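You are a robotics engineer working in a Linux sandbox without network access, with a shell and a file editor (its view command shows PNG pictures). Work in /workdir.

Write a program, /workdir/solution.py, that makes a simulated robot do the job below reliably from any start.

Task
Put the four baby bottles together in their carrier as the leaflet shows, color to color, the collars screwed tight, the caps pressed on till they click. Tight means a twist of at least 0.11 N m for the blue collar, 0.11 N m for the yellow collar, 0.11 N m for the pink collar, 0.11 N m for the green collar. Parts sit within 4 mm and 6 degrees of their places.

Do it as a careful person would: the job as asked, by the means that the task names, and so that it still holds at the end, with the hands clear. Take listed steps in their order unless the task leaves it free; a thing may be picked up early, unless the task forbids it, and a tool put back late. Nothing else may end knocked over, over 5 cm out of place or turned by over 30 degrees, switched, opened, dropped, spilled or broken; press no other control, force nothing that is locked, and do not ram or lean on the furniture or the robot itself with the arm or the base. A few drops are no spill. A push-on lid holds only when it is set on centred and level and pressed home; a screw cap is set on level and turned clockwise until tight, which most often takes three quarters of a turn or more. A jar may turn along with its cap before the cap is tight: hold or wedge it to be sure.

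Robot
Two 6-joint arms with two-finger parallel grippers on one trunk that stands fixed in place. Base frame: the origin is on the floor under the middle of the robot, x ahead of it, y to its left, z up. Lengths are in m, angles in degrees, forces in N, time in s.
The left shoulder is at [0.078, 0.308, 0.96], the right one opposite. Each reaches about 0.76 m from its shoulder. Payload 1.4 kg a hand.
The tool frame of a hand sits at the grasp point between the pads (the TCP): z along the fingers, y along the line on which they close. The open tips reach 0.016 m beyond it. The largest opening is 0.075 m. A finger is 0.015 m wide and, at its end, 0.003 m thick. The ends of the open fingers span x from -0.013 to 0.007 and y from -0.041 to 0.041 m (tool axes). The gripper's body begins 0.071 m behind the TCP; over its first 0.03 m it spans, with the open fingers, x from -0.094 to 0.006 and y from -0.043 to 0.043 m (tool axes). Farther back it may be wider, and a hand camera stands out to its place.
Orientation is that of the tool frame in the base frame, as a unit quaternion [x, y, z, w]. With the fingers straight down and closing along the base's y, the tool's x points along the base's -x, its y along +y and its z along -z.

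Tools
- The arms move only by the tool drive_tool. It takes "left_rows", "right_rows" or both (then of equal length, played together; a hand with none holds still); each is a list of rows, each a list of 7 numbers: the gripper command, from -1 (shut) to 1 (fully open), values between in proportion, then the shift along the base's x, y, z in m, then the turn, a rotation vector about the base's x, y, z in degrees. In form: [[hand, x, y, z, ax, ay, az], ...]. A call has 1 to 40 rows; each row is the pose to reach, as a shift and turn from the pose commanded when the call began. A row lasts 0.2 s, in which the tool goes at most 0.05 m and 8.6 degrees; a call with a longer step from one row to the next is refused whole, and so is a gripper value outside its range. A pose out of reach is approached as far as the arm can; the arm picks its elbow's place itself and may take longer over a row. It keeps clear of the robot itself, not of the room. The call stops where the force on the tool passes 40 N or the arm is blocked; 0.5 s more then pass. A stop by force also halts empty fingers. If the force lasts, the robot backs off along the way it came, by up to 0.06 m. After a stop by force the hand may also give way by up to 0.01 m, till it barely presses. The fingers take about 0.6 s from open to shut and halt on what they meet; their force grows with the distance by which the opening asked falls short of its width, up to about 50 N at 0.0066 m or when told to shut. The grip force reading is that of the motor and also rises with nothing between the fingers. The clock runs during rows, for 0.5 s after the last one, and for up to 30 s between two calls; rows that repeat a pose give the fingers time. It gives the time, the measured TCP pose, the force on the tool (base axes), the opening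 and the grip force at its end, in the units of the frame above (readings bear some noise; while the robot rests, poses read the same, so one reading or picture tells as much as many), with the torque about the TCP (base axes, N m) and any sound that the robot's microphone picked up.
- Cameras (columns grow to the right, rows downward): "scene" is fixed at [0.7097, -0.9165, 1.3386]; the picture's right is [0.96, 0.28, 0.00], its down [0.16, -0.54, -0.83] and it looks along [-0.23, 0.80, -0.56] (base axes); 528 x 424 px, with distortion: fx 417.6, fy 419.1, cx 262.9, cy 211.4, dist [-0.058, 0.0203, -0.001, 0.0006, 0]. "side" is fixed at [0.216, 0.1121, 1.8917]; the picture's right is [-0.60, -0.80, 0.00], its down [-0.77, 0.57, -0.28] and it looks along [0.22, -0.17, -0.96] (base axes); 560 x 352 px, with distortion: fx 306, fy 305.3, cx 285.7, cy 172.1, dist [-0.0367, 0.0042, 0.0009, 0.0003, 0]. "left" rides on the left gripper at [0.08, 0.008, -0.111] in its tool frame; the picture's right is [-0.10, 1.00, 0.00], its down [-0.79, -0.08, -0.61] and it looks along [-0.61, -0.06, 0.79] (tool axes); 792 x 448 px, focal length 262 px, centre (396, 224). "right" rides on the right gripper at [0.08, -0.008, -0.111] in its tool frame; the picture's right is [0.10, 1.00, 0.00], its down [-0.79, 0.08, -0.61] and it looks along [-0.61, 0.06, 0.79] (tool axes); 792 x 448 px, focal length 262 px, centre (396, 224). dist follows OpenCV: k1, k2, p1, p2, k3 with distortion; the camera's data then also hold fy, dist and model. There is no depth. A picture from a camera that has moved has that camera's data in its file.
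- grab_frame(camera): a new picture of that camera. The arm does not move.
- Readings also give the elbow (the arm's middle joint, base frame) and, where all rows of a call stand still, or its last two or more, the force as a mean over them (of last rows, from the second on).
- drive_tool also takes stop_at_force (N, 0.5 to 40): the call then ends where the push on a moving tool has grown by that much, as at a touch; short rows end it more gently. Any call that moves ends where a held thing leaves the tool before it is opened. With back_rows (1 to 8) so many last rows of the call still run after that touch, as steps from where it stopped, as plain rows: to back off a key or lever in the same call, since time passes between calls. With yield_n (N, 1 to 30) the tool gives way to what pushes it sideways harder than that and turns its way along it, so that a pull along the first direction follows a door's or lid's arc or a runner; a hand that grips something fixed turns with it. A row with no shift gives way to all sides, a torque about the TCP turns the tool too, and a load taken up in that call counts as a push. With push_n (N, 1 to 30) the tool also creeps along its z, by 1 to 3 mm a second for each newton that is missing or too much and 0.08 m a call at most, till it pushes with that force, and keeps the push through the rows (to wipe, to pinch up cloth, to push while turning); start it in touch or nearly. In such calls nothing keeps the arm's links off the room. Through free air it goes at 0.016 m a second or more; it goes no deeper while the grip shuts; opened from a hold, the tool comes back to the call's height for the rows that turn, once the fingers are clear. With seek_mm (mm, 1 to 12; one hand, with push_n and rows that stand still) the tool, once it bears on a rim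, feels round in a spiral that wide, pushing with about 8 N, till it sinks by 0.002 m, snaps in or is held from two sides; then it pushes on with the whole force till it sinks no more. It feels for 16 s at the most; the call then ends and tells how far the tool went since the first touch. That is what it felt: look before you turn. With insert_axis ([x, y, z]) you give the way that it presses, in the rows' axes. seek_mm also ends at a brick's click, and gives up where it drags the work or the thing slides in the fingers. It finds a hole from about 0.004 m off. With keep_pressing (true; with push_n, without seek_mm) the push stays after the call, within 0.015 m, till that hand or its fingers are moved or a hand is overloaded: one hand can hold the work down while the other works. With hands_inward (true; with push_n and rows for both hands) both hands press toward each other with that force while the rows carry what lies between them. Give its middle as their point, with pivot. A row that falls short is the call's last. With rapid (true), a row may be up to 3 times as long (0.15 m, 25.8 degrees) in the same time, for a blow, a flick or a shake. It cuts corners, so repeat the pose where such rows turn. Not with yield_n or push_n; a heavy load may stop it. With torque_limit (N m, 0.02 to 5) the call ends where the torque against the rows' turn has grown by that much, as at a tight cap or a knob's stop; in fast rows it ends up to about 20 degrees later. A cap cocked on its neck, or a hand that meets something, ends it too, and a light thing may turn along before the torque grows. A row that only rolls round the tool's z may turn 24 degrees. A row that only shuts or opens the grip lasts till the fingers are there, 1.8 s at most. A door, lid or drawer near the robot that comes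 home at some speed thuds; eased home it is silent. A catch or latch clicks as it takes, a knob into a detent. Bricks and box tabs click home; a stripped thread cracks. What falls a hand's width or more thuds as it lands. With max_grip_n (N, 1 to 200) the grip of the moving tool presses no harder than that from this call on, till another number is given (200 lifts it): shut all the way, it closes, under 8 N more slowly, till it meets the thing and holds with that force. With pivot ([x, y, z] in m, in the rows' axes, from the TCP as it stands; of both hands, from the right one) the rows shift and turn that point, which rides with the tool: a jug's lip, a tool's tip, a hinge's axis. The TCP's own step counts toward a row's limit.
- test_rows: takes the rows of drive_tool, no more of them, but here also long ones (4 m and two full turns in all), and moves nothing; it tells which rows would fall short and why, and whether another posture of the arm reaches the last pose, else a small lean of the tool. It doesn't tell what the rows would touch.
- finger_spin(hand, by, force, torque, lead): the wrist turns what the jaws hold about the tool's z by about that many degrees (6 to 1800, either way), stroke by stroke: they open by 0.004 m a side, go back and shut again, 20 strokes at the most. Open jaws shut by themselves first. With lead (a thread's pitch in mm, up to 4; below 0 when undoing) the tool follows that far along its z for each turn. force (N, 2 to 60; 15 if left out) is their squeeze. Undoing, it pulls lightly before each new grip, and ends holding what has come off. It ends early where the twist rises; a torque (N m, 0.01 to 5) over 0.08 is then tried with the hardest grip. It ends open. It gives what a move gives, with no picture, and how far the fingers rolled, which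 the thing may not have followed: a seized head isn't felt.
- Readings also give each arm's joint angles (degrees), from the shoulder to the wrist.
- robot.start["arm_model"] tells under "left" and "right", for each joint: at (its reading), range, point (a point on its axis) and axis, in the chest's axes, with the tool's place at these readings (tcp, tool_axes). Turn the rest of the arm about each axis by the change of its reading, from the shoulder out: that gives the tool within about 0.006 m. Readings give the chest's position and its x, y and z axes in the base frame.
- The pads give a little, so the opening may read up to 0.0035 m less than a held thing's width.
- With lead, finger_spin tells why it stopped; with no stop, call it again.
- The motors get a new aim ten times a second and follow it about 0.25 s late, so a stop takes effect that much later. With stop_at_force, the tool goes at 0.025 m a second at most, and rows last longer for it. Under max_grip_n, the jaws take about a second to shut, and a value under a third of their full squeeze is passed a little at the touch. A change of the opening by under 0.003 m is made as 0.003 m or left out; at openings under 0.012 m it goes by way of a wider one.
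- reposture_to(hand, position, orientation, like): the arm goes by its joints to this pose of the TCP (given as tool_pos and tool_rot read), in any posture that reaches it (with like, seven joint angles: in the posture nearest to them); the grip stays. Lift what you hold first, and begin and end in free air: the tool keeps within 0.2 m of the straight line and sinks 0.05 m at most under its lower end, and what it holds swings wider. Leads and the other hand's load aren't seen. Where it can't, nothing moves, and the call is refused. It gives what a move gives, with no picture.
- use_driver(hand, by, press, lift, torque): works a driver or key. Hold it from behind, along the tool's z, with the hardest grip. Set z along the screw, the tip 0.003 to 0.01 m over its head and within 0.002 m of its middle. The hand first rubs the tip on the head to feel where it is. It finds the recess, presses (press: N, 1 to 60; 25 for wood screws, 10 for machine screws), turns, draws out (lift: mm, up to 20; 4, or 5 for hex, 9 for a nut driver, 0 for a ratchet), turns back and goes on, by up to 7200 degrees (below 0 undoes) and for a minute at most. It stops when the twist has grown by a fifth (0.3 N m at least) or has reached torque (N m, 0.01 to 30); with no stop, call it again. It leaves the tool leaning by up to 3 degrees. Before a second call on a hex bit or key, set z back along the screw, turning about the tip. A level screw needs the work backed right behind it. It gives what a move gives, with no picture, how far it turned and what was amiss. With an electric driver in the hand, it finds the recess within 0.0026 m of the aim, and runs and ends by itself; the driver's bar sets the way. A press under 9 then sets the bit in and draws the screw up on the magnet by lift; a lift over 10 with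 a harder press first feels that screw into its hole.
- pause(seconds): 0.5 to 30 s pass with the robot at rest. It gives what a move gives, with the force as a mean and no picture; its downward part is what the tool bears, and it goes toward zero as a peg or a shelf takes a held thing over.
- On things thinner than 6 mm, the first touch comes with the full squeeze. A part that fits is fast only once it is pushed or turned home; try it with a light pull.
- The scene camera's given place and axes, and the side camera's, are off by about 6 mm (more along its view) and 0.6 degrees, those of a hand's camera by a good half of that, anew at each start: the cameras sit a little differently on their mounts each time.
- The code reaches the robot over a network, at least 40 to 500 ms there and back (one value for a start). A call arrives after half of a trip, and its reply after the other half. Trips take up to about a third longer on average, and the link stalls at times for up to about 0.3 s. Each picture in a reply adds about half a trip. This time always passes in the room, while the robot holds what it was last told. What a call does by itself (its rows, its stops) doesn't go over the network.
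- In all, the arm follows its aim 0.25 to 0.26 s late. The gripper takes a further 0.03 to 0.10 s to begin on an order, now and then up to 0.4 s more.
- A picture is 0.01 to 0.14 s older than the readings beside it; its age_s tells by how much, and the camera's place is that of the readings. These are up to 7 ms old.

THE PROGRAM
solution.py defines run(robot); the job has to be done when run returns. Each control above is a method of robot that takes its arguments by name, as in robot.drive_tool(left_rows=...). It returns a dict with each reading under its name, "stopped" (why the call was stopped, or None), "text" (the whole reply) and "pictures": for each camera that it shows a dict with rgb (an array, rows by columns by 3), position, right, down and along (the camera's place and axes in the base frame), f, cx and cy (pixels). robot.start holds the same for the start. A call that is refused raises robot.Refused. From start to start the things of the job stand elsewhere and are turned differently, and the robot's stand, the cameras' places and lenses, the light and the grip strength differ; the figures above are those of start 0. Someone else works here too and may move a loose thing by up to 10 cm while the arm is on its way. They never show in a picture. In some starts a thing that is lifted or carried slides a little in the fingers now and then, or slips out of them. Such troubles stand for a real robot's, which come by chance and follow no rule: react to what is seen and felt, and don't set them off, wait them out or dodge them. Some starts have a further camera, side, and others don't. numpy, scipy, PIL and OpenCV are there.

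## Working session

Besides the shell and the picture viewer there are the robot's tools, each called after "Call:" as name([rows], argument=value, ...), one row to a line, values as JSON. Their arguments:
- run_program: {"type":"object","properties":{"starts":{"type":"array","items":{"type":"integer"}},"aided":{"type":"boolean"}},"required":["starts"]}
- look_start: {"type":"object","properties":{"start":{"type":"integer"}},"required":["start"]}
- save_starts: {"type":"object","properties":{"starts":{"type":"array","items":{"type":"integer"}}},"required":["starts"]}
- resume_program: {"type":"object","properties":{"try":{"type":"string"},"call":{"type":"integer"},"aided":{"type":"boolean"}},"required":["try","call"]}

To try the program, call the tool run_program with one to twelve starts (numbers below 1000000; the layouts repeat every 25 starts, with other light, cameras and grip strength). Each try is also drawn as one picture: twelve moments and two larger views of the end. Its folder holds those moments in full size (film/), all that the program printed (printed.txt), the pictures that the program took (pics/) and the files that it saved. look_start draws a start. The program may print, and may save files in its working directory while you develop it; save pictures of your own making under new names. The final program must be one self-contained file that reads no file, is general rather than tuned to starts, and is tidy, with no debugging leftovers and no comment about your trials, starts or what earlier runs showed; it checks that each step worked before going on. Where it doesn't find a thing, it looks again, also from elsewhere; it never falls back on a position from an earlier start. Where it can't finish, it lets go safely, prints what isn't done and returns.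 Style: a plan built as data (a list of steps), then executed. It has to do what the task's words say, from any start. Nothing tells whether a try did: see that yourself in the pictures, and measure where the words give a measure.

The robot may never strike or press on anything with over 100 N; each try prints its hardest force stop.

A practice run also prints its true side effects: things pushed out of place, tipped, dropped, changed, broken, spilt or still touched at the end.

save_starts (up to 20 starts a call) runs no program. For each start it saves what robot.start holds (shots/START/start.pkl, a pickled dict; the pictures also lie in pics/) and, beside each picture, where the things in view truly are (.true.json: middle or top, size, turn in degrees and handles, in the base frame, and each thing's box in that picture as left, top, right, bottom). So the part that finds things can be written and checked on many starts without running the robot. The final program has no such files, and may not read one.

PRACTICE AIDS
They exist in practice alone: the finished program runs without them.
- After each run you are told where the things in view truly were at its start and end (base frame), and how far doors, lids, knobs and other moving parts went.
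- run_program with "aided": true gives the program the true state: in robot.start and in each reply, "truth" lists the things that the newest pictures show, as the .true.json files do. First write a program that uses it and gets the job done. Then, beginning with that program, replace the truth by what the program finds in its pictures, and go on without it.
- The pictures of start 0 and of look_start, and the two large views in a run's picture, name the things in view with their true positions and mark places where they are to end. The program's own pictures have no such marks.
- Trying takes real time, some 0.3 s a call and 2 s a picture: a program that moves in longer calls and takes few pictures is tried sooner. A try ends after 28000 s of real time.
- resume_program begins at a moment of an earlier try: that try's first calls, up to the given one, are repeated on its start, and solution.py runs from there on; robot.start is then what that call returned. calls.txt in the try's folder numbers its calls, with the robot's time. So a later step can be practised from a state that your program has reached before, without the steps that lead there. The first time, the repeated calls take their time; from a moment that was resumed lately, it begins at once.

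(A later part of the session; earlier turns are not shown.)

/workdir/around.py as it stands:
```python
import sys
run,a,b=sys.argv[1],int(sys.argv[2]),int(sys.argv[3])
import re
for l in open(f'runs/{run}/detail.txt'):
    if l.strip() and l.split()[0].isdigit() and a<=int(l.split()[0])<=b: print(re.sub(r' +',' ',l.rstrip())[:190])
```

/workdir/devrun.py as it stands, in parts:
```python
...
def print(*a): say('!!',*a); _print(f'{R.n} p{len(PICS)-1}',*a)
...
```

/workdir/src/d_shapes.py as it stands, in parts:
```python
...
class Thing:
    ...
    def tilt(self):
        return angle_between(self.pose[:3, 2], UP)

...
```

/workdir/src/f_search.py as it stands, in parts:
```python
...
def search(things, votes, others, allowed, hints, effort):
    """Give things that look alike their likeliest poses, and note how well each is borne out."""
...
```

```bash
cd /workdir && a() { python around.py 032_start$1 $2 $3 | cut -c1-150 | sed 's/^\([0-9]*\) t[0-9]* /\1 /'; echo; }; a 149 752 800 | grep -v "sight pink bottle"; a 164 178 187;  a 164 758 779; a 164 837 850 | grep -v "sight.*bottle"
```

```text
753 p191 hold pink cap s0.71 n70 p0.96 d[-2.3 -0.2 3.3] a0.1
753 p191 lay pink cap at[366.8 -78.6 871.1]
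755 p192 hold pink cap s0.70 n70 p0.95 d[-0.7 0.2 0.8] a0.3
757 p193 hold pink cap s0.68 n77 p0.97 d[ 1.3 -0.1 -1. ] a0.6
760 p193 slid miss[3.9 1.9 4.2] F[2.1 1.5 4.1]
761 p194 hold pink cap s0.50 n76 p0.93 d[-0.8 -0.4 0. ] a6.8
761 p194 inserted cap True rise0.5 aside2.7 tilt5.9
764 p195 sits pink cap True s0.34 n101 miss[0.1 0.5 2. ] a5.6
764 p195 CKPT press cap pink
769 p196 slid miss[-0.3 -1.2 -1. ] F[-0.9 1.1 -0.6]
770 p196 bear [ -0. -0. -22.] F[-0.6 0.4 21.1] Mz0.02 d[ 0.1 -0.6 -3.5]
771 p196 bear [ -0. -0. -31.] F[ 1.4 1.4 29.3] Mz0.01 d[-1. -2.6 -9.3]
772 p196 bear [-0. -0. -0.] F[3.1 1.1 0.8] Mz-0.01 d[-0.4 -0.2 -1.5]
774 p197 sits pink cap True s0.38 n104 miss[-0.2 -0.5 -1.1] a4.1
774 p197 !! Could not press the pink cap: the pink cap did not click and has to be set on anew.
774 p197 CLEAR
774 p197 CKPT put cap pink
774 p197 take pink cap right cost0.0 w46 lean7 at[367.3 -80. 895.9] tilt0 lane[-0.1 -0.1 48. ] open62
776 p198 sight pink cap s0.34 n88 p1.01 d[8.5 5.8 0.4] a0.1
776 p198 !! Could not put the pink cap: the pink cap lies a little differently.
776 p198 CLEAR
776 p198 CKPT put cap green
776 p198 take green cap right cost0.0 w46 lean7 at[ 504.8 -394.6 774. ] tilt0 lane[ 0. 0. 48.] open62
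778 p199 sight green cap s0.74 n105 p0.97 d[ 0.5 -0.2 -0.4] a0.2
780 p199 slid miss[ 1.2 -0.9 0. ] F[0.4 0.2 0.4]
781 p199 shut 44.7 f7.6 z780.2
783 p200 hold green cap s0.76 n74 p0.95 d[-1.6 -0.1 1.9] a0.4
783 p200 lay green cap at[326. -10. 872.6]
785 p201 hold green cap s0.74 n74 p0.92 d[-0.8 0.1 1.2] a0.1
785 p201 sight green bottle s0.64 n198 p0.94 d[0.2 0.8 0.2] a0.3 T[-1.5 0.7 0.7] tilt 0/0
787 p202 hold green cap s0.74 n81 p0.93 d[ 0.5 0. -0.4] a0.3
787 p202 sight green bottle s0.74 n140 p0.95 d[ 0.1 0.3 -0.1] a0.0 T[-1.4 1. 0.5] tilt 0/0
790 p202 slid miss[-0.2 0.3 2.9] F[2.2 1.6 4.6]
791 p203 hold green cap s0.70 n81 p0.93 d[-0.3 0.1 0.3] a0.6
791 p203 sight green bottle s0.79 n118 p0.93 d[ 0.6 -0. -0.3] a0.1 T[-0.8 0.9 0.2] tilt 0/0
791 p203 inserted cap True rise-1.0 aside0.9 tilt0.4
794 p204 sight green bottle s0.72 n119 p0.78 d[-0.1 -0.8 0.3] a0.1 T[-0.9 0.1 0.5] tilt 0/0
794 p204 sits green cap True s0.76 n104 miss[ 0.2 1.3 -0.7] a0.3
794 p204 CKPT press cap green
797 p205 sight green bottle s0.70 n240 p0.67 d[ 0.2 0.2 -0.8] a0.7 T[-0.7 0.3 -0.3] tilt 1/0
800 p205 slid miss[0.2 0.4 2.1] F[ 2.5 -2.8 1.5]

178 p61 shut 18.5 f8.0 z764.2
180 p62 hold teal tube s0.75 n129 p0.43 d[-0.5 0.6 0.2] a0.5 T[ 0.5 0.3 -0.2] tilt 88/87
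180 p62 lay teal tube at[331.5 -73.2 768.7]
182 p63 hold teal tube s0.74 n124 p0.42 d[ 0.6 0.1 -1.3] a1.6 T[ 0.7 1.1 -0.5] tilt 2/1
184 p64 hold teal tube s0.63 n84 p0.43 d[ 0.1 -0.1 -0.9] a0.8 T[ 0.8 0.9 -0.5] tilt 1/2
184 p64 sight yellow bottle s0.67 n79 p0.98 d[ 0.3 -0.4 0.1] a0.3 T[ 0.9 -1.7 0.3] tilt 0/0
186 p64 !! Could not put the yellow tube: a straight move leaves the arm's reach.
186 p64 CLEAR
187 p64 shut 18.5 f7.1 z915.6

760 p194 slid miss[2.7 1.4 5. ] F[1.6 0.8 3.9]
761 p195 hold pink cap s0.62 n69 p0.88 d[-0.3 0. 0.3] a8.4
761 p195 sight pink bottle s0.71 n129 p0.99 d[-0. -0.5 0.2] a0.2 T[-1.4 0. 1.4] tilt 0/0
761 p195 inserted cap True rise1.6 aside1.5 tilt7.8
764 p196 sight pink bottle s0.71 n117 p1.00 d[ 0.3 -0.2 -0.1] a0.1 T[-1.1 -0.1 1.3] tilt 0/0
764 p196 sits pink cap True s0.34 n100 miss[-0.1 -0.1 -0.5] a3.9
764 p196 CKPT press cap pink
766 p197 sight pink bottle s0.46 n221 p0.95 d[-0.3 0.6 0.5] a0.3 T[-1.4 0.5 1.9] tilt 0/0 MULTI
768 p197 slid miss[0.9 0.9 0.2] F[-0.6 0.1 1. ]
769 p197 bear [ -0. -0. -22.] F[ 0.4 0.8 21.1] Mz-0.01 d[ 1.5 0.4 -5.3]
770 p197 bear [ -0. -0. -31.] F[ 2.4 1.5 29.3] Mz-0.02 d[ -0.1 0.1 -11.4]
771 p197 bear [-0. -0. -0.] F[-3.9 -1.8 -1.8] Mz0.00 d[ 0.2 1. -1.2]
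773 p198 sight pink bottle s0.43 n223 p0.85 d[ 0.3 -1. 0.7] a0.4 T[-1.1 -0.6 2.5] tilt 0/0 MULTI
773 p198 sits pink cap False s0.28 n107 miss[ 0.5 0.3 -0.1] a4.1
775 p199 sight pink bottle s0.48 n441 p0.97 d[-0.1 0.2 -1.4] a0.3 T[-1.1 -0.3 1.1] tilt 0/0 MULTI
775 p199 sits pink cap False s0.40 n205 miss[ 0. -1.4 4.9] a6.2
777 p200 sight pink bottle s0.45 n646 p0.98 d[ 0.4 0.5 -1.6] a0.4 T[-0.8 0.2 -0.5] tilt 0/0 MULTI
777 p200 sits pink cap False s0.26 n311 miss[ 0.2 -1.4 3.8] a2.2
779 p201 sight pink bottle s0.43 n864 p0.98 d[0. 0. 0.1] a0.4 T[-0.7 0.2 -0.4] tilt 0/0 MULTI
779 p201 sits pink cap False s0.23 n410 miss[ 0.6 -0.7 4.1] a1.1
779 p201 !! Could not press the pink cap: the pink cap does not sit right.
779 p201 CLEAR
779 p201 SURVEY

837 p229 sits blue cap True s0.62 n415 miss[-0.2 0.1 -0.5] a1.3 T[-0.7 0.2 -0.4] tilt 1/0
837 p229 sits yellow cap True s0.61 n584 miss[ 0.2 0.1 -0.6] a0.5
837 p229 sits pink cap False s0.12 n559 miss[-0.3 0.3 -0.5] a2.8
837 p229 sits pink collar True s0.74 n178 miss[-0.3 0. -0.1] a0.5
837 p229 sits green collar True s0.65 n571 miss[ 0.4 0.2 -0. ] a0.8
837 p229 located []
837 p229 sits pink cap False s0.13 n556 miss[-0.3 0.2 -0.3] a3.4
837 p229 CKPT put cap pink
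837 p229 take pink cap right cost0.1 w46 lean23 at[ 404.3 -120.6 895.5] tilt18 lane[15.6 6.7 53.4] open62
839 p230 sight pink cap s0.64 n99 p1.01 d[-1.1 -0.8 2. ] a1.8
842 p230 slid miss[-0.9 -0.8 -2.1] F[4.4 2. 0.9]
844 p230 shut 44.9 f14.5 z906.7
846 p231 hold pink cap s0.72 n74 p0.93 d[-1.3 -0.1 2.7] a1.6
846 p231 lay pink cap at[ 393.7 -126. 872.3]
848 p232 hold pink cap s0.71 n74 p0.95 d[-1. 0.1 1.4] a0.1
850 p233 hold pink cap s0.68 n74 p0.94 d[-0.5 0.1 0.7] a0.2
```

```bash
cd /workdir && a() { python around.py 032_start$1 $2 $3 | cut -c1-150 | sed 's/^\([0-9]*\) t[0-9]* /\1 /'; echo; }; a 171 613 627; a 157 384 388; a 157 672 683;  a 157 741 744 | grep cap; a 154 113 124; a 154 182 183; a 158 157 160; a 158 644 647
```

```text
613 p142 sight green bottle s0.49 n286 p0.71 d[ 0.5 -2.3 0. ] a0.1 T[-0.4 -1.4 -0.4] tilt 0/0 MULTI
613 p142 sits green collar True s0.62 n127 miss[0.2 0.3 0.2] a1.3
613 p142 CKPT put cap blue
613 p142 take blue cap right cost0.0 w46 lean0 at[ 418.9 -365.1 765. ] tilt0 lane[ 0. 0. 48.] open62
616 p143 sight blue cap s0.59 n111 p1.00 d[0.7 0.1 6.4] a0.2 T[-0.4 -1.1 -2.6] tilt 0/0
616 p143 !! Could not put the blue cap: the blue cap lies a little differently.
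616 p143 CLEAR
617 p143 CKPT put cap yellow
617 p143 take yellow cap right cost0.1 w46 lean15 at[ 578.6 -353.8 765. ] tilt0 lane[ 0. 0. 48.] open62
619 p144 sight yellow cap s0.58 n102 p1.01 d[0.2 0.6 6.7] a0.1
619 p144 !! Could not put the yellow cap: the yellow cap lies a little differently.
619 p144 CLEAR
619 p144 CKPT put cap pink
619 p144 take pink cap right cost0.1 w46 lean23 at[ 315.1 -385.6 765. ] tilt0 lane[ 0. 0. 48.] open62
621 p145 sight pink cap s0.53 n99 p1.01 d[ 1.4 -0.8 7.2] a0.0
621 p145 !! Could not put the pink cap: the pink cap lies a little differently.
621 p145 CLEAR
622 p145 CKPT put cap green
622 p145 take green cap right cost0.3 w46 lean38 at[ 498.7 -359.5 765. ] tilt0 lane[ 0. 0. 48.] open62
624 p146 sight green cap s0.61 n85 p1.00 d[1.4 0.6 7.2] a0.1
624 p146 !! Could not put the green cap: the green cap lies a little differently.
624 p146 CLEAR
625 p146 CKPT put cap blue
625 p146 take blue cap right cost0.0 w46 lean0 at[ 419.6 -365.1 774. ] tilt0 lane[ 0. 0. 48.] open62
627 p147 sight blue cap s0.76 n112 p1.00 d[-1.2 -0.8 0. ] a0.1 T[-1.7 -1.9 0. ] tilt 0/0

384 p109 shut 47.9 f15.7 z768.6
386 p110 hold yellow collar s0.50 n231 p0.70 d[-0.3 0.2 -1.1] a1.8 T[-2.2 1. 1.4] tilt 15/18
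386 p110 lay yellow collar at[386.1 -52.5 864.5]
388 p111 hold yellow collar s0.54 n228 p0.82 d[ 0.2 -0.3 -0.9] a6.1 T[0.1 2.9 1.1] tilt 6/3 MULTI
388 p111 sight yellow bottle s0.31 n122 p0.17 d[ 1.1 -0.2 -0. ] a0.2 T[-1.5 2.1 1.3] tilt 0/0 MULTI
388 p111 !! Could not put the yellow collar: the yellow bottle is not where it was.
388 p111 CLEAR

673 p167 slid miss[4.5 1.7 4.6] F[2.6 2.8 2.6]
674 p168 hold blue cap s0.57 n84 p0.86 d[-0.2 -0. -0. ] a5.3 T[-2. -1.9 0.3] tilt 5/11
674 p168 sight blue bottle s0.71 n140 p1.00 d[ 0.6 -1.1 0.3] a0.2 T[-1.2 0.7 1. ] tilt 0/0
674 p168 inserted cap True rise0.3 aside3.2 tilt4.4
677 p169 sight blue bottle s0.71 n120 p1.00 d[ 0.6 -0.2 0. ] a0.2 T[-0.7 0.6 1. ] tilt 0/0
677 p169 sits blue cap False s0.34 n101 miss[1.6 0.1 1.8] a4.3 T[-6. -4.1 1.9] tilt 4/10
679 p170 sight blue bottle s0.74 n246 p1.00 d[ 0. 0.1 -0.6] a0.2 T[-0.6 0.6 0.4] tilt 0/0
679 p170 sits blue cap False s0.43 n199 miss[2. 0.9 3.5] a7.6 T[-4.9 -4.2 3.1] tilt 8/10
681 p171 sight blue bottle s0.70 n373 p1.00 d[ 0.3 0.6 -1.6] a0.2 T[-0.3 1.2 -1.2] tilt 0/0
681 p171 sits blue cap False s0.33 n299 miss[-0.9 4.6 0.4] a4.6 T[-1.6 0.1 -1.7] tilt 5/10
683 p172 sight blue bottle s0.67 n474 p0.99 d[-0.3 -0.2 0.7] a0.2 T[-0.6 1.1 -0.5] tilt 0/0
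683 p172 sits blue cap False s0.53 n391 miss[-0.9 5.9 0.2] a9.7 T[-0.8 0.3 -1.2] tilt 10/10
683 p172 !! Could not put the blue cap: the blue cap does not sit right.
683 p172 CLEAR
683 p172 SURVEY

741 p200 sits blue cap False s0.25 n578 miss[-0.7 2.9 0.7] a1.4 T[-4.4 -0.5 -0.1] tilt 1/10
741 p200 CKPT put cap yellow
741 p200 take yellow cap right cost0.0 w46 lean7 at[ 293. -481.3 774. ] tilt0 lane[ 0. 0. 48.] open62
743 p201 sight yellow cap s0.63 n105 p1.01 d[-0.3 -1.1 0.8] a0.1
114 p42 slid miss[-1.9 -1.1 4.5] F[ 2.1 -2.9 5.4]
115 p43 hold yellow bottle s0.64 n166 p0.94 d[ 0. -0.1 0.1] a0.1 T[-0.2 -1.7 -0.2] tilt 0/0
115 p43 sight white carrier s0.58 n197 p0.11 d[-0. -3. 0.6] a0.4 T[ 0.8 -3.2 0.1] tilt 0/0
115 p43 inserted bottle True rise-0.1 aside2.8 tilt0.4
118 p44 sight white carrier s0.58 n545 p1.00 d[-0.1 0.8 -0.6] a0.3 T[ 0.7 -2.4 -0.5] tilt 0/0
118 p44 sits yellow bottle False s0.65 n198 miss[-3.8 1. -0.2] a0.5 T[-0.9 -1. -0.8] tilt 1/0
120 p45 sight white carrier s0.57 n1484 p0.96 d[ 0.1 -0.2 -0.3] a0.2 T[ 0.8 -2.6 -0.8] tilt 0/0
120 p45 sits yellow bottle False s0.71 n393 miss[-3.3 0.9 0.1] a0.3 T[-0.4 -1.5 -0.8] tilt 0/0
122 p46 sight white carrier s0.59 n2176 p0.91 d[-0.1 0.2 -0. ] a0.3 T[ 0.7 -2.4 -0.8] tilt 0/0
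122 p46 sits yellow bottle False s0.70 n593 miss[-3.3 1. 0.1] a0.2 T[-0.5 -1.3 -0.8] tilt 0/0
124 p47 sight white carrier s0.58 n2932 p0.92 d[ 0.3 -0. 0.1] a0.4 T[ 1.1 -2.5 -0.7] tilt 0/0
124 p47 sits yellow bottle False s0.71 n786 miss[-3.2 0.8 0.1] a0.5 T[-0.4 -1.6 -0.7] tilt 0/0
124 p47 !! Could not put the yellow bottle: the yellow bottle does not sit right.
124 p47 CLEAR
124 p47 SURVEY

182 p75 sight white carrier s0.52 n3310 p0.88 d[-0. -1. -0.8] a0.3 T[-0.4 -1.9 -0.8] tilt 0/0
182 p75 sits blue bottle True s0.64 n1052 miss[ 0.3 0.4 -0.5] a0.6 T[-0.3 -1.1 -1. ] tilt 0/0
182 p75 located []
182 p75 sight white carrier s0.55 n3289 p0.89 d[-0.1 -0. -0. ] a0.1 T[-0.4 -1.9 -0.8] tilt 0/0
182 p75 sits yellow bottle True s0.61 n1189 miss[-2.4 1. 0.3] a0.4 T[-0.8 -1. -0.7] tilt 0/0
182 p75 CKPT put bottle pink
182 p75 take pink bottle left cost1.7 w53 lean60 at[445.4 473.5 766.4] tilt90 lane[ 0. 0. 48.] open69

157 p57 sight blue bottle s0.60 n132 p0.97 d[-0.1 0.7 0.2] a0.2 T[-1.2 -0.3 0.3] tilt 0/0
157 p57 sits teal tube True s0.60 n110 miss[0.3 0.3 0.9] a0.8 T[-2.1 0.1 1.7] tilt 1/0
157 p57 CKPT put tube yellow
157 p57 take teal tube left cost0.9 w20 lean60 at[319.1 554.4 756.4] tilt88 lane[ 0. 0. 40.] open36
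159 p58 sight teal tube s0.79 n180 p0.99 d[-3.3 -1.7 -2. ] a2.1 T[-1.2 -0.3 -1.7] tilt 87/87
159 p58 !! Could not put the yellow tube: the teal tube lies a little differently.
159 p58 CLEAR
159 p58 CKPT put tube pink
159 p58 take teal tube left cost1.4 w20 lean75 at[315.8 552.7 755.9] tilt87 lane[ 0. 0. 40.] open36

644 p153 sight green bottle s0.47 n276 p0.63 d[-1.5 -0.7 0.4] a0.5 T[-0.8 -0.5 -0.9] tilt 0/0 MULTI
644 p153 sits green collar True s0.64 n127 miss[-0.4 0.1 0.2] a1.3
644 p153 CKPT put cap blue
644 p153 take blue cap right cost0.0 w46 lean7 at[ 370.9 -280.6 765. ] tilt0 lane[ 0. 0. 48.] open62
647 p154 sight blue cap s0.59 n103 p0.89 d[2.7 0.5 6.6] a0.1 T[ 0.6 -0.2 -2.4] tilt 0/0
647 p154 !! Could not put the blue cap: the blue cap lies a little differently.
647 p154 CLEAR
```

```bash
cd /workdir && python - <<'E'
import re,glob,numpy as np
out={}
for f in sorted(glob.glob('runs/032_start*/detail.txt')):
    L=open(f).read().split('\n')
    for i,l in enumerate(L):
        if 'inserted' in l and 'True' in l and 'tube' not in l:
            kind=l.split()[4]; j=i-1
            while ' hold ' not in L[j]: j-=1
            k=j-1
            while ' hold ' not in L[k]: k-=1
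            t=[x for x in L[:i] if ' take ' in x][-1]; lean=re.search(r'lean(\S+)',t)[1]
            sl=[x for x in L[k:j] if 'slid' in x]; m=np.array(re.search(r'miss\[(.*?)\]',sl[0])[1].split(),float)
            nxt=[x for x in L[i:i+6] if ' sits ' in x][:1]
            out.setdefault(kind,[]).append((float(re.search(r' a([\d.]+)',L[j])[1]),float(re.search(r'tilt([\d.]+)',l)[1]),f[13:16],l.split()[0],lean,re.search(r' s([\d.]+)',L[k])[1],re.search(r' s([\d.]+)',L[j])[1],m.tolist(),re.search(r'tilt (\S+)',L[j])[1] if 'tilt' in L[j] else '',' '.join(nxt[0].split()[6:9]) if nxt else ''))
for k,v in out.items():
    print(k)
    for x in sorted(v,reverse=True)[:9 if k=='cap' else 5]: print('  ',*x)
# pick sights
S={}
for f in sorted(glob.glob('runs/03[2]_start*/detail.txt')+glob.glob('runs/029_start*/detail.txt')):
    L=open(f).read().split('\n')
    for i,l in enumerate(L):
        if ' take ' in l and ' sight ' in L[i+1]:
            x=L[i+1]; T=re.search(r'T\[(.*?)\]',x); d=np.array(re.search(r'd\[(.*?)\]',x)[1].split(),float)
            S.setdefault(x.split()[5],[]).append((float(re.search(r' s([\d.]+)',x)[1]),np.linalg.norm(d),np.linalg.norm(np.array(T[1].split(),float)) if T else np.nan))
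for k,v in S.items():
    v=np.array(v); print(k,len(v),'support pct',np.percentile(v[:,0],[5,25,50]).round(2),'d pct',np.percentile(v[:,1],[50,90]).round(1),[x.round(2).tolist() for x in v if x[0]<.47 and x[0]>.25])
E
```

```text
bottle
   6.0 4.8 t17 130 75 0.53 0.56 [2.9, -1.2, 4.7] 5/4 True s0.74 n101
   2.9 2.1 t14 224 60 0.70 0.73 [2.3, -1.2, 4.6] 2/1 True s0.60 n141
   2.4 1.9 t15 150 38 0.58 0.66 [1.8, -1.5, 4.1] 2/0 True s0.69 n181
   1.9 1.5 t15 115 45 0.65 0.63 [2.3, -0.0, 3.7] 2/0 True s0.51 n191
   1.9 0.7 t15 96 68 0.72 0.70 [1.9, -1.4, 4.1] 1/0 True s0.68 n136
nipple
   4.2 2.4 t14 392 52 0.58 0.63 [2.2, 4.1, 5.3] 3/4 False s0.47 n101
   2.9 3.0 t16 379 0 0.59 0.57 [-0.1, 0.3, 1.9] 3/3 True s0.58 n123
   2.7 1.8 t17 330 38 0.60 0.62 [1.0, 2.3, 4.7] 2/1 False s0.47 n124
   2.3 1.3 t15 368 0 0.56 0.58 [-5.1, -1.4, 2.7] 2/2 True s0.59 n123
   1.8 1.8 t15 350 23 0.63 0.59 [-0.1, 0.7, 3.1] 2/2 True s0.57 n123
collar
   7.6 6.7 t16 489 -38 0.53 0.51 [-0.6, 2.1, 4.5] 7/1 True s0.49 n233
   6.4 5.1 t15 326 15 0.67 0.70 [2.9, 1.8, 12.2] 5/4 True s0.65 n129
   5.5 4.2 t14 497 -38 0.53 0.50 [-1.3, 1.8, 9.3] 4/1 False s0.57 n239
   4.7 3.2 t14 424 23 0.70 0.70 [1.5, 0.2, 8.3] 3/3 True s0.67 n125
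   4.7 2.8 t14 574 30 0.73 0.55 [5.9, 3.8, 8.0]  True s0.63 n123
cap
   8.4 7.8 t16 761 7 0.72 0.62 [2.7, 1.4, 5.0]  True s0.34 n100
   6.8 5.9 t14 761 7 0.68 0.50 [3.9, 1.9, 4.2]  True s0.34 n101
   5.3 4.4 t15 674 15 0.64 0.57 [4.5, 1.7, 4.6] 5/11 False s0.34 n101
   5.1 5.4 t15 826 0 0.68 0.64 [-0.8, -1.8, 2.8]  True s0.73 n110
   4.7 4.0 t14 747 30 0.65 0.53 [2.0, 0.7, 4.8]  True s0.75 n98
   3.8 3.8 t16 692 0 0.63 0.57 [0.2, -0.4, 6.6] 4/4 True s0.68 n109
   2.4 1.8 t17 695 23 0.67 0.72 [2.8, 1.6, 2.7]  True s0.72 n100
   2.4 1.8 t16 740 7 0.67 0.66 [0.1, 1.1, 3.3]  True s0.72 n105
   2.1 1.2 t14 705 23 0.73 0.78 [3.2, 0.8, 3.8] 2/2 True s0.74 n101
carrier 23 support pct [0.44 0.48 0.52] d pct [1.  1.6] [[0.44, 1.25, 2.92], [0.45, 0.36, 0.84], [0.46, 1.33, 1.7], [0.45, 4.52, 4.6]]
bottle 106 support pct [0.58 0.65 0.7 ] d pct [1.  2.5] []
tube 132 support pct [0.63 0.7  0.74] d pct [1.6 3.1] []
nipple 133 support pct [0.37 0.56 0.6 ] d pct [1.6 3. ] [[0.44, 1.0, 4.08], [0.46, 5.85, 5.33], [0.45, 0.94, 1.22], [0.36, 6.77, 8.01], [0.37, 4.77, 13.25], [0.38, 5.51, 14.15], [0.36, 4.49, 15.65], [0.4, 8.15, 16.85]]
collar 89 support pct [0.53 0.57 0.59] d pct [1.3 2. ] []
cap 96 support pct [0.57 0.64 0.69] d pct [1.4 2.9] [[0.34, 10.3, nan], [0.26, 3.94, nan]]
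```

```bash
cd /workdir && wc -l src/*.py && cat src/a_base.py src/b_arm.py
```

```text
   176 src/a_base.py
   309 src/b_arm.py
   143 src/c_calib.py
   207 src/d_shapes.py
    11 src/debug.py
   135 src/e_fit.py
   292 src/f_search.py
   165 src/g_plan.py
   283 src/h_moves.py
   268 src/i_world.py
   406 src/j_skills.py
    90 src/k_run.py
     8 src/tmp_mask.py
  2493 total
"""Assemble four baby bottles in their carrier with two arms and their hand cameras."""

from collections import Counter
from contextlib import suppress
from dataclasses import dataclass, field, replace
from functools import cache
from itertools import combinations, groupby, islice, product
from operator import attrgetter, itemgetter

import cv2
import numpy as np
from scipy.cluster.hierarchy import DisjointSet
from scipy.linalg import block_diag
from scipy.ndimage import gaussian_filter
from scipy.spatial import ConvexHull, KDTree
from scipy.spatial.transform import Rotation

cv2.setNumThreads(1)

MM = 0.001
DEG = np.pi / 180
UP = np.array([0.0, 0.0, 1.0])


class Failed(Exception):
    """A step did not work, and things may not be where they were."""


class Hindered(Failed):
    """A step cannot be done as planned; nothing was disturbed."""


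class Cramped(Hindered):
    """No plan for a step leaves as much room as was asked for."""


# ---------------------------------------------------------------- poses (4 x 4, batched)

def unit(v):
    v = np.asarray(v, float)
    return v / np.maximum(np.linalg.norm(v, axis=-1, keepdims=True), 1e-12)


def shift(x=0.0, y=0.0, z=0.0):
    x, y, z = np.broadcast_arrays(x, y, z)
    pose = np.tile(np.eye(4), x.shape + (1, 1))
    pose[..., 0, 3], pose[..., 1, 3], pose[..., 2, 3] = x, y, z
    return pose


def turn(axis, angle):
    """Rotation about the coordinate axis 0, 1 or 2."""
    angle = np.asarray(angle, float)
    pose = np.tile(np.eye(4), angle.shape + (1, 1))
    i, j = (axis + 1) % 3, (axis + 2) % 3
    pose[..., i, i] = pose[..., j, j] = np.cos(angle)
    pose[..., j, i] = np.sin(angle)
    pose[..., i, j] = -np.sin(angle)
    return pose


def pose_of(position, rotvec=(0.0, 0.0, 0.0)):
    pose = np.eye(4)
    pose[:3, :3] = Rotation.from_rotvec(rotvec).as_matrix()
    pose[:3, 3] = position
    return pose


def invert(pose):
    out = np.array(pose)
    out[..., :3, :3] = np.swapaxes(pose[..., :3, :3], -1, -2)
    out[..., :3, 3] = -np.einsum("...ij,...j->...i", out[..., :3, :3], pose[..., :3, 3])
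    return out


def apply(pose, points):
    return points @ np.swapaxes(pose[..., :3, :3], -1, -2) + (
        pose[:3, 3] if pose.ndim == 2 else pose[..., None, :3, 3])


def rotvec_of(matrix):
    return Rotation.from_matrix(matrix[..., :3, :3]).as_rotvec()


def rigid(pose):
    """The pose, rid of the rounding errors that products of poses gather."""
    return pose_of(pose[:3, 3], rotvec_of(pose))


def nudged(pose, move=(0.0, 0.0, 0.0), rotvec=(0.0, 0.0, 0.0)):
    """The pose shifted, and turned about its own origin, in base axes."""
    out = pose.copy()
    out[:3, :3] = Rotation.from_rotvec(rotvec).as_matrix() @ pose[:3, :3]
    out[:3, 3] += move
    return out


def angle_between(a, b):
    return float(np.arccos(np.clip(unit(a) @ unit(b), -1, 1)))


def skew(v):
    return np.cross(np.eye(3), v[..., None, :])


def tool_pose(position, yaw, pitch=0.0, roll=0.0):
    """Fingers down, then leaning by pitch toward the heading yaw, then rolled (degrees)."""
    return shift(*position) @ turn(2, yaw * DEG) @ turn(1, np.pi - pitch * DEG) @ turn(2, roll * DEG)


# ---------------------------------------------------------------- arm kinematics

JOINT_AXES = (2, 1, 1, 1, 0, 2)
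LINKS = np.array([[0.02, 0, 0], [0, 0, 0.264], [-0.06, 0, 0.245], [0, 0, 0.074], [0, 0, 0],
                  [0.044, 0, 0.1663]])
JOINT_LOW = np.array([-148, -88, 2, -88, -88, -118]) * DEG
JOINT_HIGH = np.array([148, 118, 175, 88, 88, 118]) * DEG
LEAST_BEND = 20 * DEG
JOINT_STIFFNESS = np.array([80, 80, 80, 10, 10, 10])
LINK_MASS = (0.0, 1.2, 1.0, 0.45, 0.35, 0.7)
JOINT_FLEX = np.array([0, 0.053, 0.118, 0.278, 0.68, 0.1]) * DEG
JOINT_PLAY = np.array([0, 0.195, 0, 0.062, 0.025, 0.054]) * DEG
JOINT_LASH = np.array([0.116, 0.047, 0.066, 0.056, 0.05, 0.03]) * DEG


def chain(root, q):
    """Frames of the six joints and of the tool, shape (..., 7, 4, 4)."""
    pose, frames = root, []
    for j, axis in enumerate(JOINT_AXES):
        pose = pose @ turn(axis, q[..., j])
        frames.append(pose)
        pose = pose @ shift(*LINKS[j])
    return np.stack(frames + [pose], axis=-3)


def forward(root, q):
    return chain(root, q)[..., 6, :, :]


def joint_lines(root, q):
    """Points and directions of the joint axes."""
    frames = chain(root, q)
    axes = np.stack([frames[..., j, :3, axis] for j, axis in enumerate(JOINT_AXES)], axis=-2)
    return frames[..., :6, :3, 3], axes


def inverse(root, pose):
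    """Joint angles for tool poses, and how far they stay inside their ranges (< 0: no solution)."""
    pose = invert(root) @ pose
    wrist = pose[..., :3, 3] - pose[..., :3, :3] @ LINKS[5]
    q0 = np.arctan2(wrist[..., 1], wrist[..., 0])
    rest = turn(2, -q0) @ pose
    pitch = (np.arctan2(rest[..., 0, 2], rest[..., 2, 2]) + np.pi / 4) % (2 * np.pi) - np.pi / 4
    out = np.hypot(wrist[..., 0], wrist[..., 1]) - LINKS[0, 0] - LINKS[3, 2] * np.sin(pitch)
    up = wrist[..., 2] - LINKS[3, 2] * np.cos(pitch)
    upper, lower = np.linalg.norm(LINKS[1]), np.linalg.norm(LINKS[2])
    cosine = (out ** 2 + up ** 2 - upper ** 2 - lower ** 2) / (2 * upper * lower)
    bend = np.arccos(np.clip(cosine, -1, 1))
    q1 = np.arctan2(out, up) - np.arctan2(lower * np.sin(bend), upper + lower * np.cos(bend))
    q2 = bend + np.arctan2(-LINKS[2, 0], LINKS[2, 2])
    q = np.stack([q0, q1, q2, pitch - q1 - q2, np.arcsin(np.clip(-rest[..., 1, 2], -1, 1)),
                  np.arctan2(rest[..., 1, 0], rest[..., 1, 1])], axis=-1)
    room = np.minimum(q - JOINT_LOW, JOINT_HIGH - q).min(-1)
    return q, np.minimum(room, (bend - LEAST_BEND) / 2.5 + np.minimum(1 - cosine, 0))


def gravity_sag(root, q):
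    """How far the joints give under the arm's own weight, unseen by the motors."""
    frames = chain(root, q)
    points, axes = joint_lines(root, q)
    middles = (frames[..., :6, :3, 3] + frames[..., 1:, :3, 3]) / 2
    torque = np.zeros(q.shape)
    for link, mass in enumerate(LINK_MASS):
        moment = np.cross(middles[..., link:link + 1, :] - points, -9.81 * mass * UP)
        torque += (moment * axes).sum(-1) * (np.arange(6) <= link)
    return JOINT_FLEX * torque + JOINT_PLAY * np.tanh(torque / 0.03)


# ---------------------------------------------------------------- one arm with its camera

FULL_OPEN = 0.075
CAMERA_PLACE = np.array([0.08045, 0.0079, -0.11075])
FOOT_LEAN = -0.83 * DEG
FRICTION_LAG = np.array([0.28, 0.65, 0.6, 0.38, 0.36, 0.38]) * DEG


@dataclass
class View:
    """A hand camera's picture, with the joint angles (less their offsets) and the camera's pose."""
    arm: "Arm"
    rgb: np.ndarray
    focal: float
    centre: np.ndarray
    angles: np.ndarray
    opening: float
    pose: np.ndarray = None
    cache: dict = field(default_factory=dict)

    def project(self, points):
        local = apply(invert(self.pose), points)
        return local[..., :2] / np.maximum(local[..., 2:], 1e-3) * self.focal + self.centre

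    def rays(self, pixels):
        flat = (pixels - self.centre) / self.focal
        return unit(np.concatenate([flat, np.ones_like(flat[..., :1])], -1) @ self.pose[:3, :3].T)

    @property
    def eye(self):
        return self.pose[:3, 3]

    @property
    def tool(self):
        return self.pose @ invert(self.arm.mount)


def grip_for(opening):
    return 2 * opening / FULL_OPEN - 1


def camera_pose(picture):
    axes = np.array([picture["right"], picture["down"], picture["along"]]).T
    return pose_of(picture["position"], rotvec_of(axes))


class Arm:
    """Moves an arm through true joint angles, making up for offsets, sag and friction."""

    def __init__(self, robot, name):
        self.robot, self.name = robot, name
        self.side = 1 if name == "left" else -1
        model = robot.start["arm_model"][name]
        chest = np.round(robot.start["chest position"], 3)
        self.nominal_root = pose_of(chest + [*model["point"][0][:2], model["point"][1][2]])
        self.middle = np.array([0.42, 0.3 * self.side, 0.85])
        reading = inverse(self.nominal_root, tool_pose(self.middle, 0))[0]
        self.middle_angles = reading + gravity_sag(self.nominal_root, reading)
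        self.grip, self.heard, self.shunned, self.astray = 1.0, "", [], False
        self.load = self.hold = self.first_hold = self.width = None
        self.note(robot.start)
        self.command = self.reading.copy()
        tool = pose_of(robot.start[name + "_tool_pos"], rotvec_of(np.array(model["tool_axes"]).T))
        camera = camera_pose(robot.start["pictures"][name])
        self.nominal_mount = invert(tool) @ camera
        self.nominal_mount[:3, 3] = CAMERA_PLACE * [1, self.side, 1]
        self.camera_slip = (tool @ self.nominal_mount)[:3, 3] - camera[:3, 3]
        self.set_errors(np.zeros(18))
        self.lag = np.stack([np.zeros(6), FRICTION_LAG], 1)
        self.lag_spread = np.tile(np.diag([0.3 * DEG, 0.12 * DEG]) ** 2, (6, 1, 1))

    def set_errors(self, errors):
        """Joint offsets, shift and turn of the camera, shift and turn of the arm's foot.

        In the middle of the workspace the tool's position reads right but for the foot's shift."""
        self.offset = errors[:6].copy()
        self.mount = self.nominal_mount @ pose_of(errors[6:9], errors[9:12])
        root = nudged(self.nominal_root, rotvec=errors[15:] + [0, FOOT_LEAN, 0])
        miss = self.middle - forward(root, self.middle_angles + self.offset)[:3, 3]
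        self.root = nudged(root, miss + errors[12:15])

    def note(self, reply):
        """Take over the readings of a reply."""
        angles = np.delete(reply[self.name + "_joint angles"], 2) - np.array([0, 0, 0, 0, 90, 0])
        coarse = angles * DEG * [-self.side, 1, 1, 1, -self.side, -self.side]
        pose = forward(self.nominal_root, coarse)
        pose[:3, 3] = reply[self.name + "_tool_pos"]
        fine = inverse(self.nominal_root, pose)[0]
        self.reading = fine if np.abs(fine - coarse).max() < 0.3 * DEG else coarse
        self.opening = reply[self.name + "_gripper_width"]
        self.force = np.array(reply[self.name + "_ft_force"])
        self.moment = np.array(reply[self.name + "_moment"])
        self.reply = reply

    @property
    def q(self):
        """The true joint angles."""
        return (self.reading + self.offset + gravity_sag(self.root, self.reading)
                - JOINT_LASH * self.friction_state())

    @property
    def pose(self):
        return forward(self.root, self.q)

    @property
    def clicked(self):
        return "snap" in self.heard or "click" in self.heard

    @property
    def parked(self):
        return self.solve(tool_pose((0.25, 0.42 * self.side, 0.98), 15 * self.side))[0]

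    def solve(self, pose):
        """True joint angles for tool poses, and the room that they and their readings leave."""
        q, room = inverse(self.root, pose)
        reading = q - self.offset
        limits = np.minimum(reading - JOINT_LOW, JOINT_HIGH - reading).min(-1) - 1.5 * DEG
        return q, np.min([room, limits, inverse(self.nominal_root, pose)[1]], 0)

    def camera_at(self, angles):
        return forward(self.root, angles + self.offset) @ self.mount

    def look(self):
        picture = self.robot.grab_frame(camera=self.name)["pictures"][self.name]
        tool = nudged(camera_pose(picture), self.camera_slip) @ invert(self.nominal_mount)
        reading = inverse(self.nominal_root, tool)[0]
        if np.abs(reading - self.reading).max() < 3 * DEG:
            self.reading = reading
        centre = np.array([picture["cx"], picture["cy"]]) - 0.5
        return View(self, np.asarray(picture["rgb"]), picture["f"], centre, self.q - self.offset,
                    self.opening, self.pose @ self.mount)

    def send(self, commands, grips=None, **options):
        """Play commanded joint angles as rows."""
        grips = np.broadcast_to(self.grip if grips is None else grips, len(commands))
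        commands = np.clip(commands, JOINT_LOW + 0.8 * DEG, JOINT_HIGH - 0.8 * DEG)
        poses = forward(self.nominal_root, commands)
        first = 0
        while first < len(poses):
            base = forward(self.nominal_root, self.command)
            part = poses[first:first + 40]
            turns = rotvec_of(part @ invert(base))
            wide = np.flatnonzero(np.linalg.norm(turns, axis=1) > 165 * DEG)
            count = wide[0] if len(wide) else len(part)
            rows = np.c_[grips[first:first + count], part[:count, :3, 3] - base[:3, 3],
                         turns[:count] / DEG]
            try:
                self.note(self.robot.drive_tool(**{self.name + "_rows": rows.tolist()}, **options))
            except self.robot.Refused as refusal:
                raise Hindered(f"a move was refused: {refusal}") from refusal
            first += count
            self.command, self.grip = np.array(commands[first - 1]), float(rows[-1, 0])
            sound = self.reply.get("heard") or ""
            self.heard += sound
            if self.reply["stopped"] or "out of reach" in self.reply["text"]:
                self.command, self.astray = self.reading + self.lag[:, 0], True
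                raise Failed(self.reply["stopped"]) if self.reply["stopped"] else Hindered("a move fell short")
            if "thud" in sound:
                raise Failed("something fell")

    def resync(self):
        """Give the command outright: rows are relative to it, and a broken-off move leaves it in doubt."""
        pose = forward(self.nominal_root, self.command)
        with suppress(self.robot.Refused):
            self.note(self.robot.reposture_to(
                hand=self.name, position=pose[:3, 3].tolist(), like=list(self.reply[self.name + "_joint angles"]),
                orientation=Rotation.from_matrix(pose[:3, :3]).as_quat().tolist()))
            self.astray = False

    def open_to(self, opening):
        """Take the strain off the arm and set the fingers."""
        eased = self.reading + self.lag[:, 0]
        rows = self.spaced([eased, eased])
        self.send(rows + [eased], [self.grip] * len(rows) + [grip_for(opening)])

    def shut(self, force):
        self.send([self.command] * 3, -1, max_grip_n=force)

    def friction_state(self):
        """Where each command lies in its joint's dead band, from -1 to 1."""
        return np.clip((self.command - self.reading - self.lag[:, 0]) / self.lag[:, 1], -1, 1)

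    def paced(self, path, speed):
        """Sample a joint path row by row, easing in and out."""
        path = np.asarray(path)
        fine = np.concatenate([np.linspace(a, b, 12, endpoint=False)
                               for a, b in zip(path[:-1], path[1:])] + [path[-1:]])
        poses = forward(self.root, fine)
        metres = np.linalg.norm(np.diff(poses[:, :3, 3], axis=0), axis=1)
        radians = np.linalg.norm(rotvec_of(poses[1:] @ invert(poses[:-1])), axis=1)
        joints = np.abs(np.diff(fine, axis=0)).max(1)
        rows = np.max([metres / 0.04, radians / (6.8 * DEG), joints / (11 * DEG)], 0) / speed
        ways = unit(np.diff(fine, axis=0))
        bends = np.linalg.norm(np.diff(ways, axis=0), axis=1) * np.minimum(12 * np.minimum(rows[1:], rows[:-1]), 1)
        rows += 0.6 * min(speed, 1) * (np.r_[bends, 0] + np.r_[0, bends])
        along = np.r_[0, np.cumsum(rows + 1e-9)]
        count = int(np.ceil(along[-1] + 1.0))
        weights = np.minimum(1, 0.4 * np.minimum(np.arange(count) + 1.5, count - np.arange(count)))
        while along[-1] > weights.sum():
            weights = np.insert(weights, len(weights) // 2, 1.0)
        marks = np.cumsum(weights) / weights.sum() * along[-1]
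        return np.stack([np.interp(marks, along, fine[:, j]) for j in range(6)], 1)

    def follow(self, path, speed=1.0, opening=None, learn=True):
        """Go through true joint angles; each command leads its joint by the friction's lag."""
        wanted = self.paced([self.q, *path], speed)
        wanted = wanted - self.offset - gravity_sag(self.root, wanted)
        state, commands = self.friction_state(), []
        before = self.reading - JOINT_LASH * state
        run = np.zeros(6)
        for angles in wanted:
            step = angles - before
            state = np.clip(state + step / (0.08 * DEG), -1, 1)
            run = np.where(run * step >= 0, run + step, step)
            commands.append(angles + self.lag[:, 0] + (self.lag[:, 1] + JOINT_LASH) * state)
            before = angles
        rows = self.spaced(commands + commands[-1:])
        late = np.arange(len(rows)) >= min(3, len(rows) - 4)
        self.send(rows, np.where(late, self.grip if opening is None else grip_for(opening), self.grip))
        if learn:
            self.learn_lag(np.where(np.abs(run) > 0.4 * DEG, state, 0), np.abs(wanted[-1] - wanted[0]).max())

    def give(self, q, forces):
        """How far the commands must lie beyond the soft joints for the tool to push with forces (base axes)."""
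        points, axes = joint_lines(self.root, q)
        levers = forward(self.root, q)[:, None, :3, 3] - points
        return (np.cross(axes, levers) * np.reshape(forces, (-1, 1, 3))).sum(-1) * (1 / JOINT_STIFFNESS + JOINT_FLEX)

    def bear(self, poses, forces):
        """Go through poses in contact, one a row, pushing with forces."""
        q = self.solve(poses)[0]
        state, leads, give = np.zeros(6), [], self.give(q, forces)
        for step in np.diff(q, axis=0, prepend=q[:1]):
            state = np.clip(state + step / (0.08 * DEG), -1, 1)
            leads.append(self.lag[:, 0] + self.lag[:, 1] * state)
        try:
            self.send(self.spaced(q - self.offset - gravity_sag(self.root, q) + leads + give))
        except Hindered:
            self.command = self.command + self.astray * self.give(self.q[None], -self.force)[0]
            raise

    def spaced(self, commands):
        """Split steps that are too long for one row."""
        out, before = [], self.command
        for command in commands:
            a, b = forward(self.root, np.array([before, command]))
            parts = max(np.linalg.norm(b[:3, 3] - a[:3, 3]) / 0.049,
                        np.linalg.norm(rotvec_of(b @ invert(a))) / (8.4 * DEG))
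            parts = 1 if parts <= 1 else int(np.ceil(parts * 1.2))
            out += list(np.linspace(before, command, parts + 1)[1:])
            before = command
        return out

    def learn_lag(self, direction, travel):
        """Kalman update of each joint's bias and friction from where it came to rest."""
        seen = self.command - self.reading
        for j in range(6):
            self.lag_spread[j] += np.diag([0.12 * DEG, 0.04 * DEG]) ** 2 * min(2, 0.15 + 3 * travel)
            h = np.array([1.0, direction[j]])
            miss = seen[j] - self.lag[j] @ h
            if abs(direction[j]) == 1 and abs(miss) < 2.5 * DEG:
                gain = self.lag_spread[j] @ h / (h @ self.lag_spread[j] @ h + (0.06 * DEG) ** 2)
                self.lag[j] += gain * miss
                self.lag_spread[j] -= np.outer(gain, h @ self.lag_spread[j])
        self.lag[:, 1] = np.clip(self.lag[:, 1], 0.4 * FRICTION_LAG, 2.2 * FRICTION_LAG)

    def line(self, goal, start=None):
        """Joint path of a straight move of the tool."""
        start = self.pose if start is None else start
        move, spin = goal[:3, 3] - start[:3, 3], rotvec_of(goal @ invert(start))
        count = int(max(np.linalg.norm(move) / 0.015, np.linalg.norm(spin) / (5 * DEG))) + 1
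        poses = np.array([nudged(start, move * t, spin * t) for t in np.arange(1, count + 1) / count])
        path, room = self.solve(poses)
        if room.min() < -1.5 * DEG:
            raise Hindered("a straight move leaves the arm's reach")
        return list(path)

    def slide(self, goal, speed=0.5, **options):
        self.follow(self.line(goal), speed, **options)

    def settle(self, goal, tolerance=0.7 * MM, tries=4, onward=None):
        """Come to rest on a pose: joints that are off take a short run-up to break their friction."""
        target = self.solve(goal)[0]
        points, axes = joint_lines(self.root, target)
        levers = np.linalg.norm(np.cross(axes, goal[:3, 3] - points), axis=1) + 0.03
        heading = np.zeros(6) if onward is None else self.solve(onward)[0] - target
        for _ in range(tries):
            miss = target - self.q
            error = (goal[:3, 3] - self.pose[:3, 3]) * [1, 1, 0.5]
            if np.linalg.norm(error) < tolerance and np.abs(miss).max() < 0.6 * DEG:
                break
            off = np.abs(miss) * levers > 0.35 * tolerance
            way = np.sign(np.where(np.abs(heading) > 0.3 * DEG, heading, miss))
            run_up = np.where(off & (miss * way < 0.6 * DEG), target - way * 0.6 * DEG, self.q)
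            final = np.where(off, target, self.q)
            self.rows_through([run_up, (run_up + 3 * final) / 4, final], np.where(off, way, 0))
        return goal[:3, 3] - self.pose[:3, 3]

    def rows_through(self, path, way):
        """One row for each set of angles; the joints with a way end moving that way."""
        wanted = np.array(path) - self.offset - gravity_sag(self.root, np.array(path))
        first = np.where(np.abs(wanted[0] - self.reading) > 0.02 * DEG,
                         np.sign(wanted[0] - self.reading), way)
        commands = [np.where(way == 0, self.command, angles + self.lag[:, 0] + self.lag[:, 1] * lead)
                    for angles, lead in zip(wanted, [first] + [way] * len(path))]
        self.send(self.spaced(commands[:1] + commands + commands[-1:]))
        self.learn_lag(way, 0.0)
```

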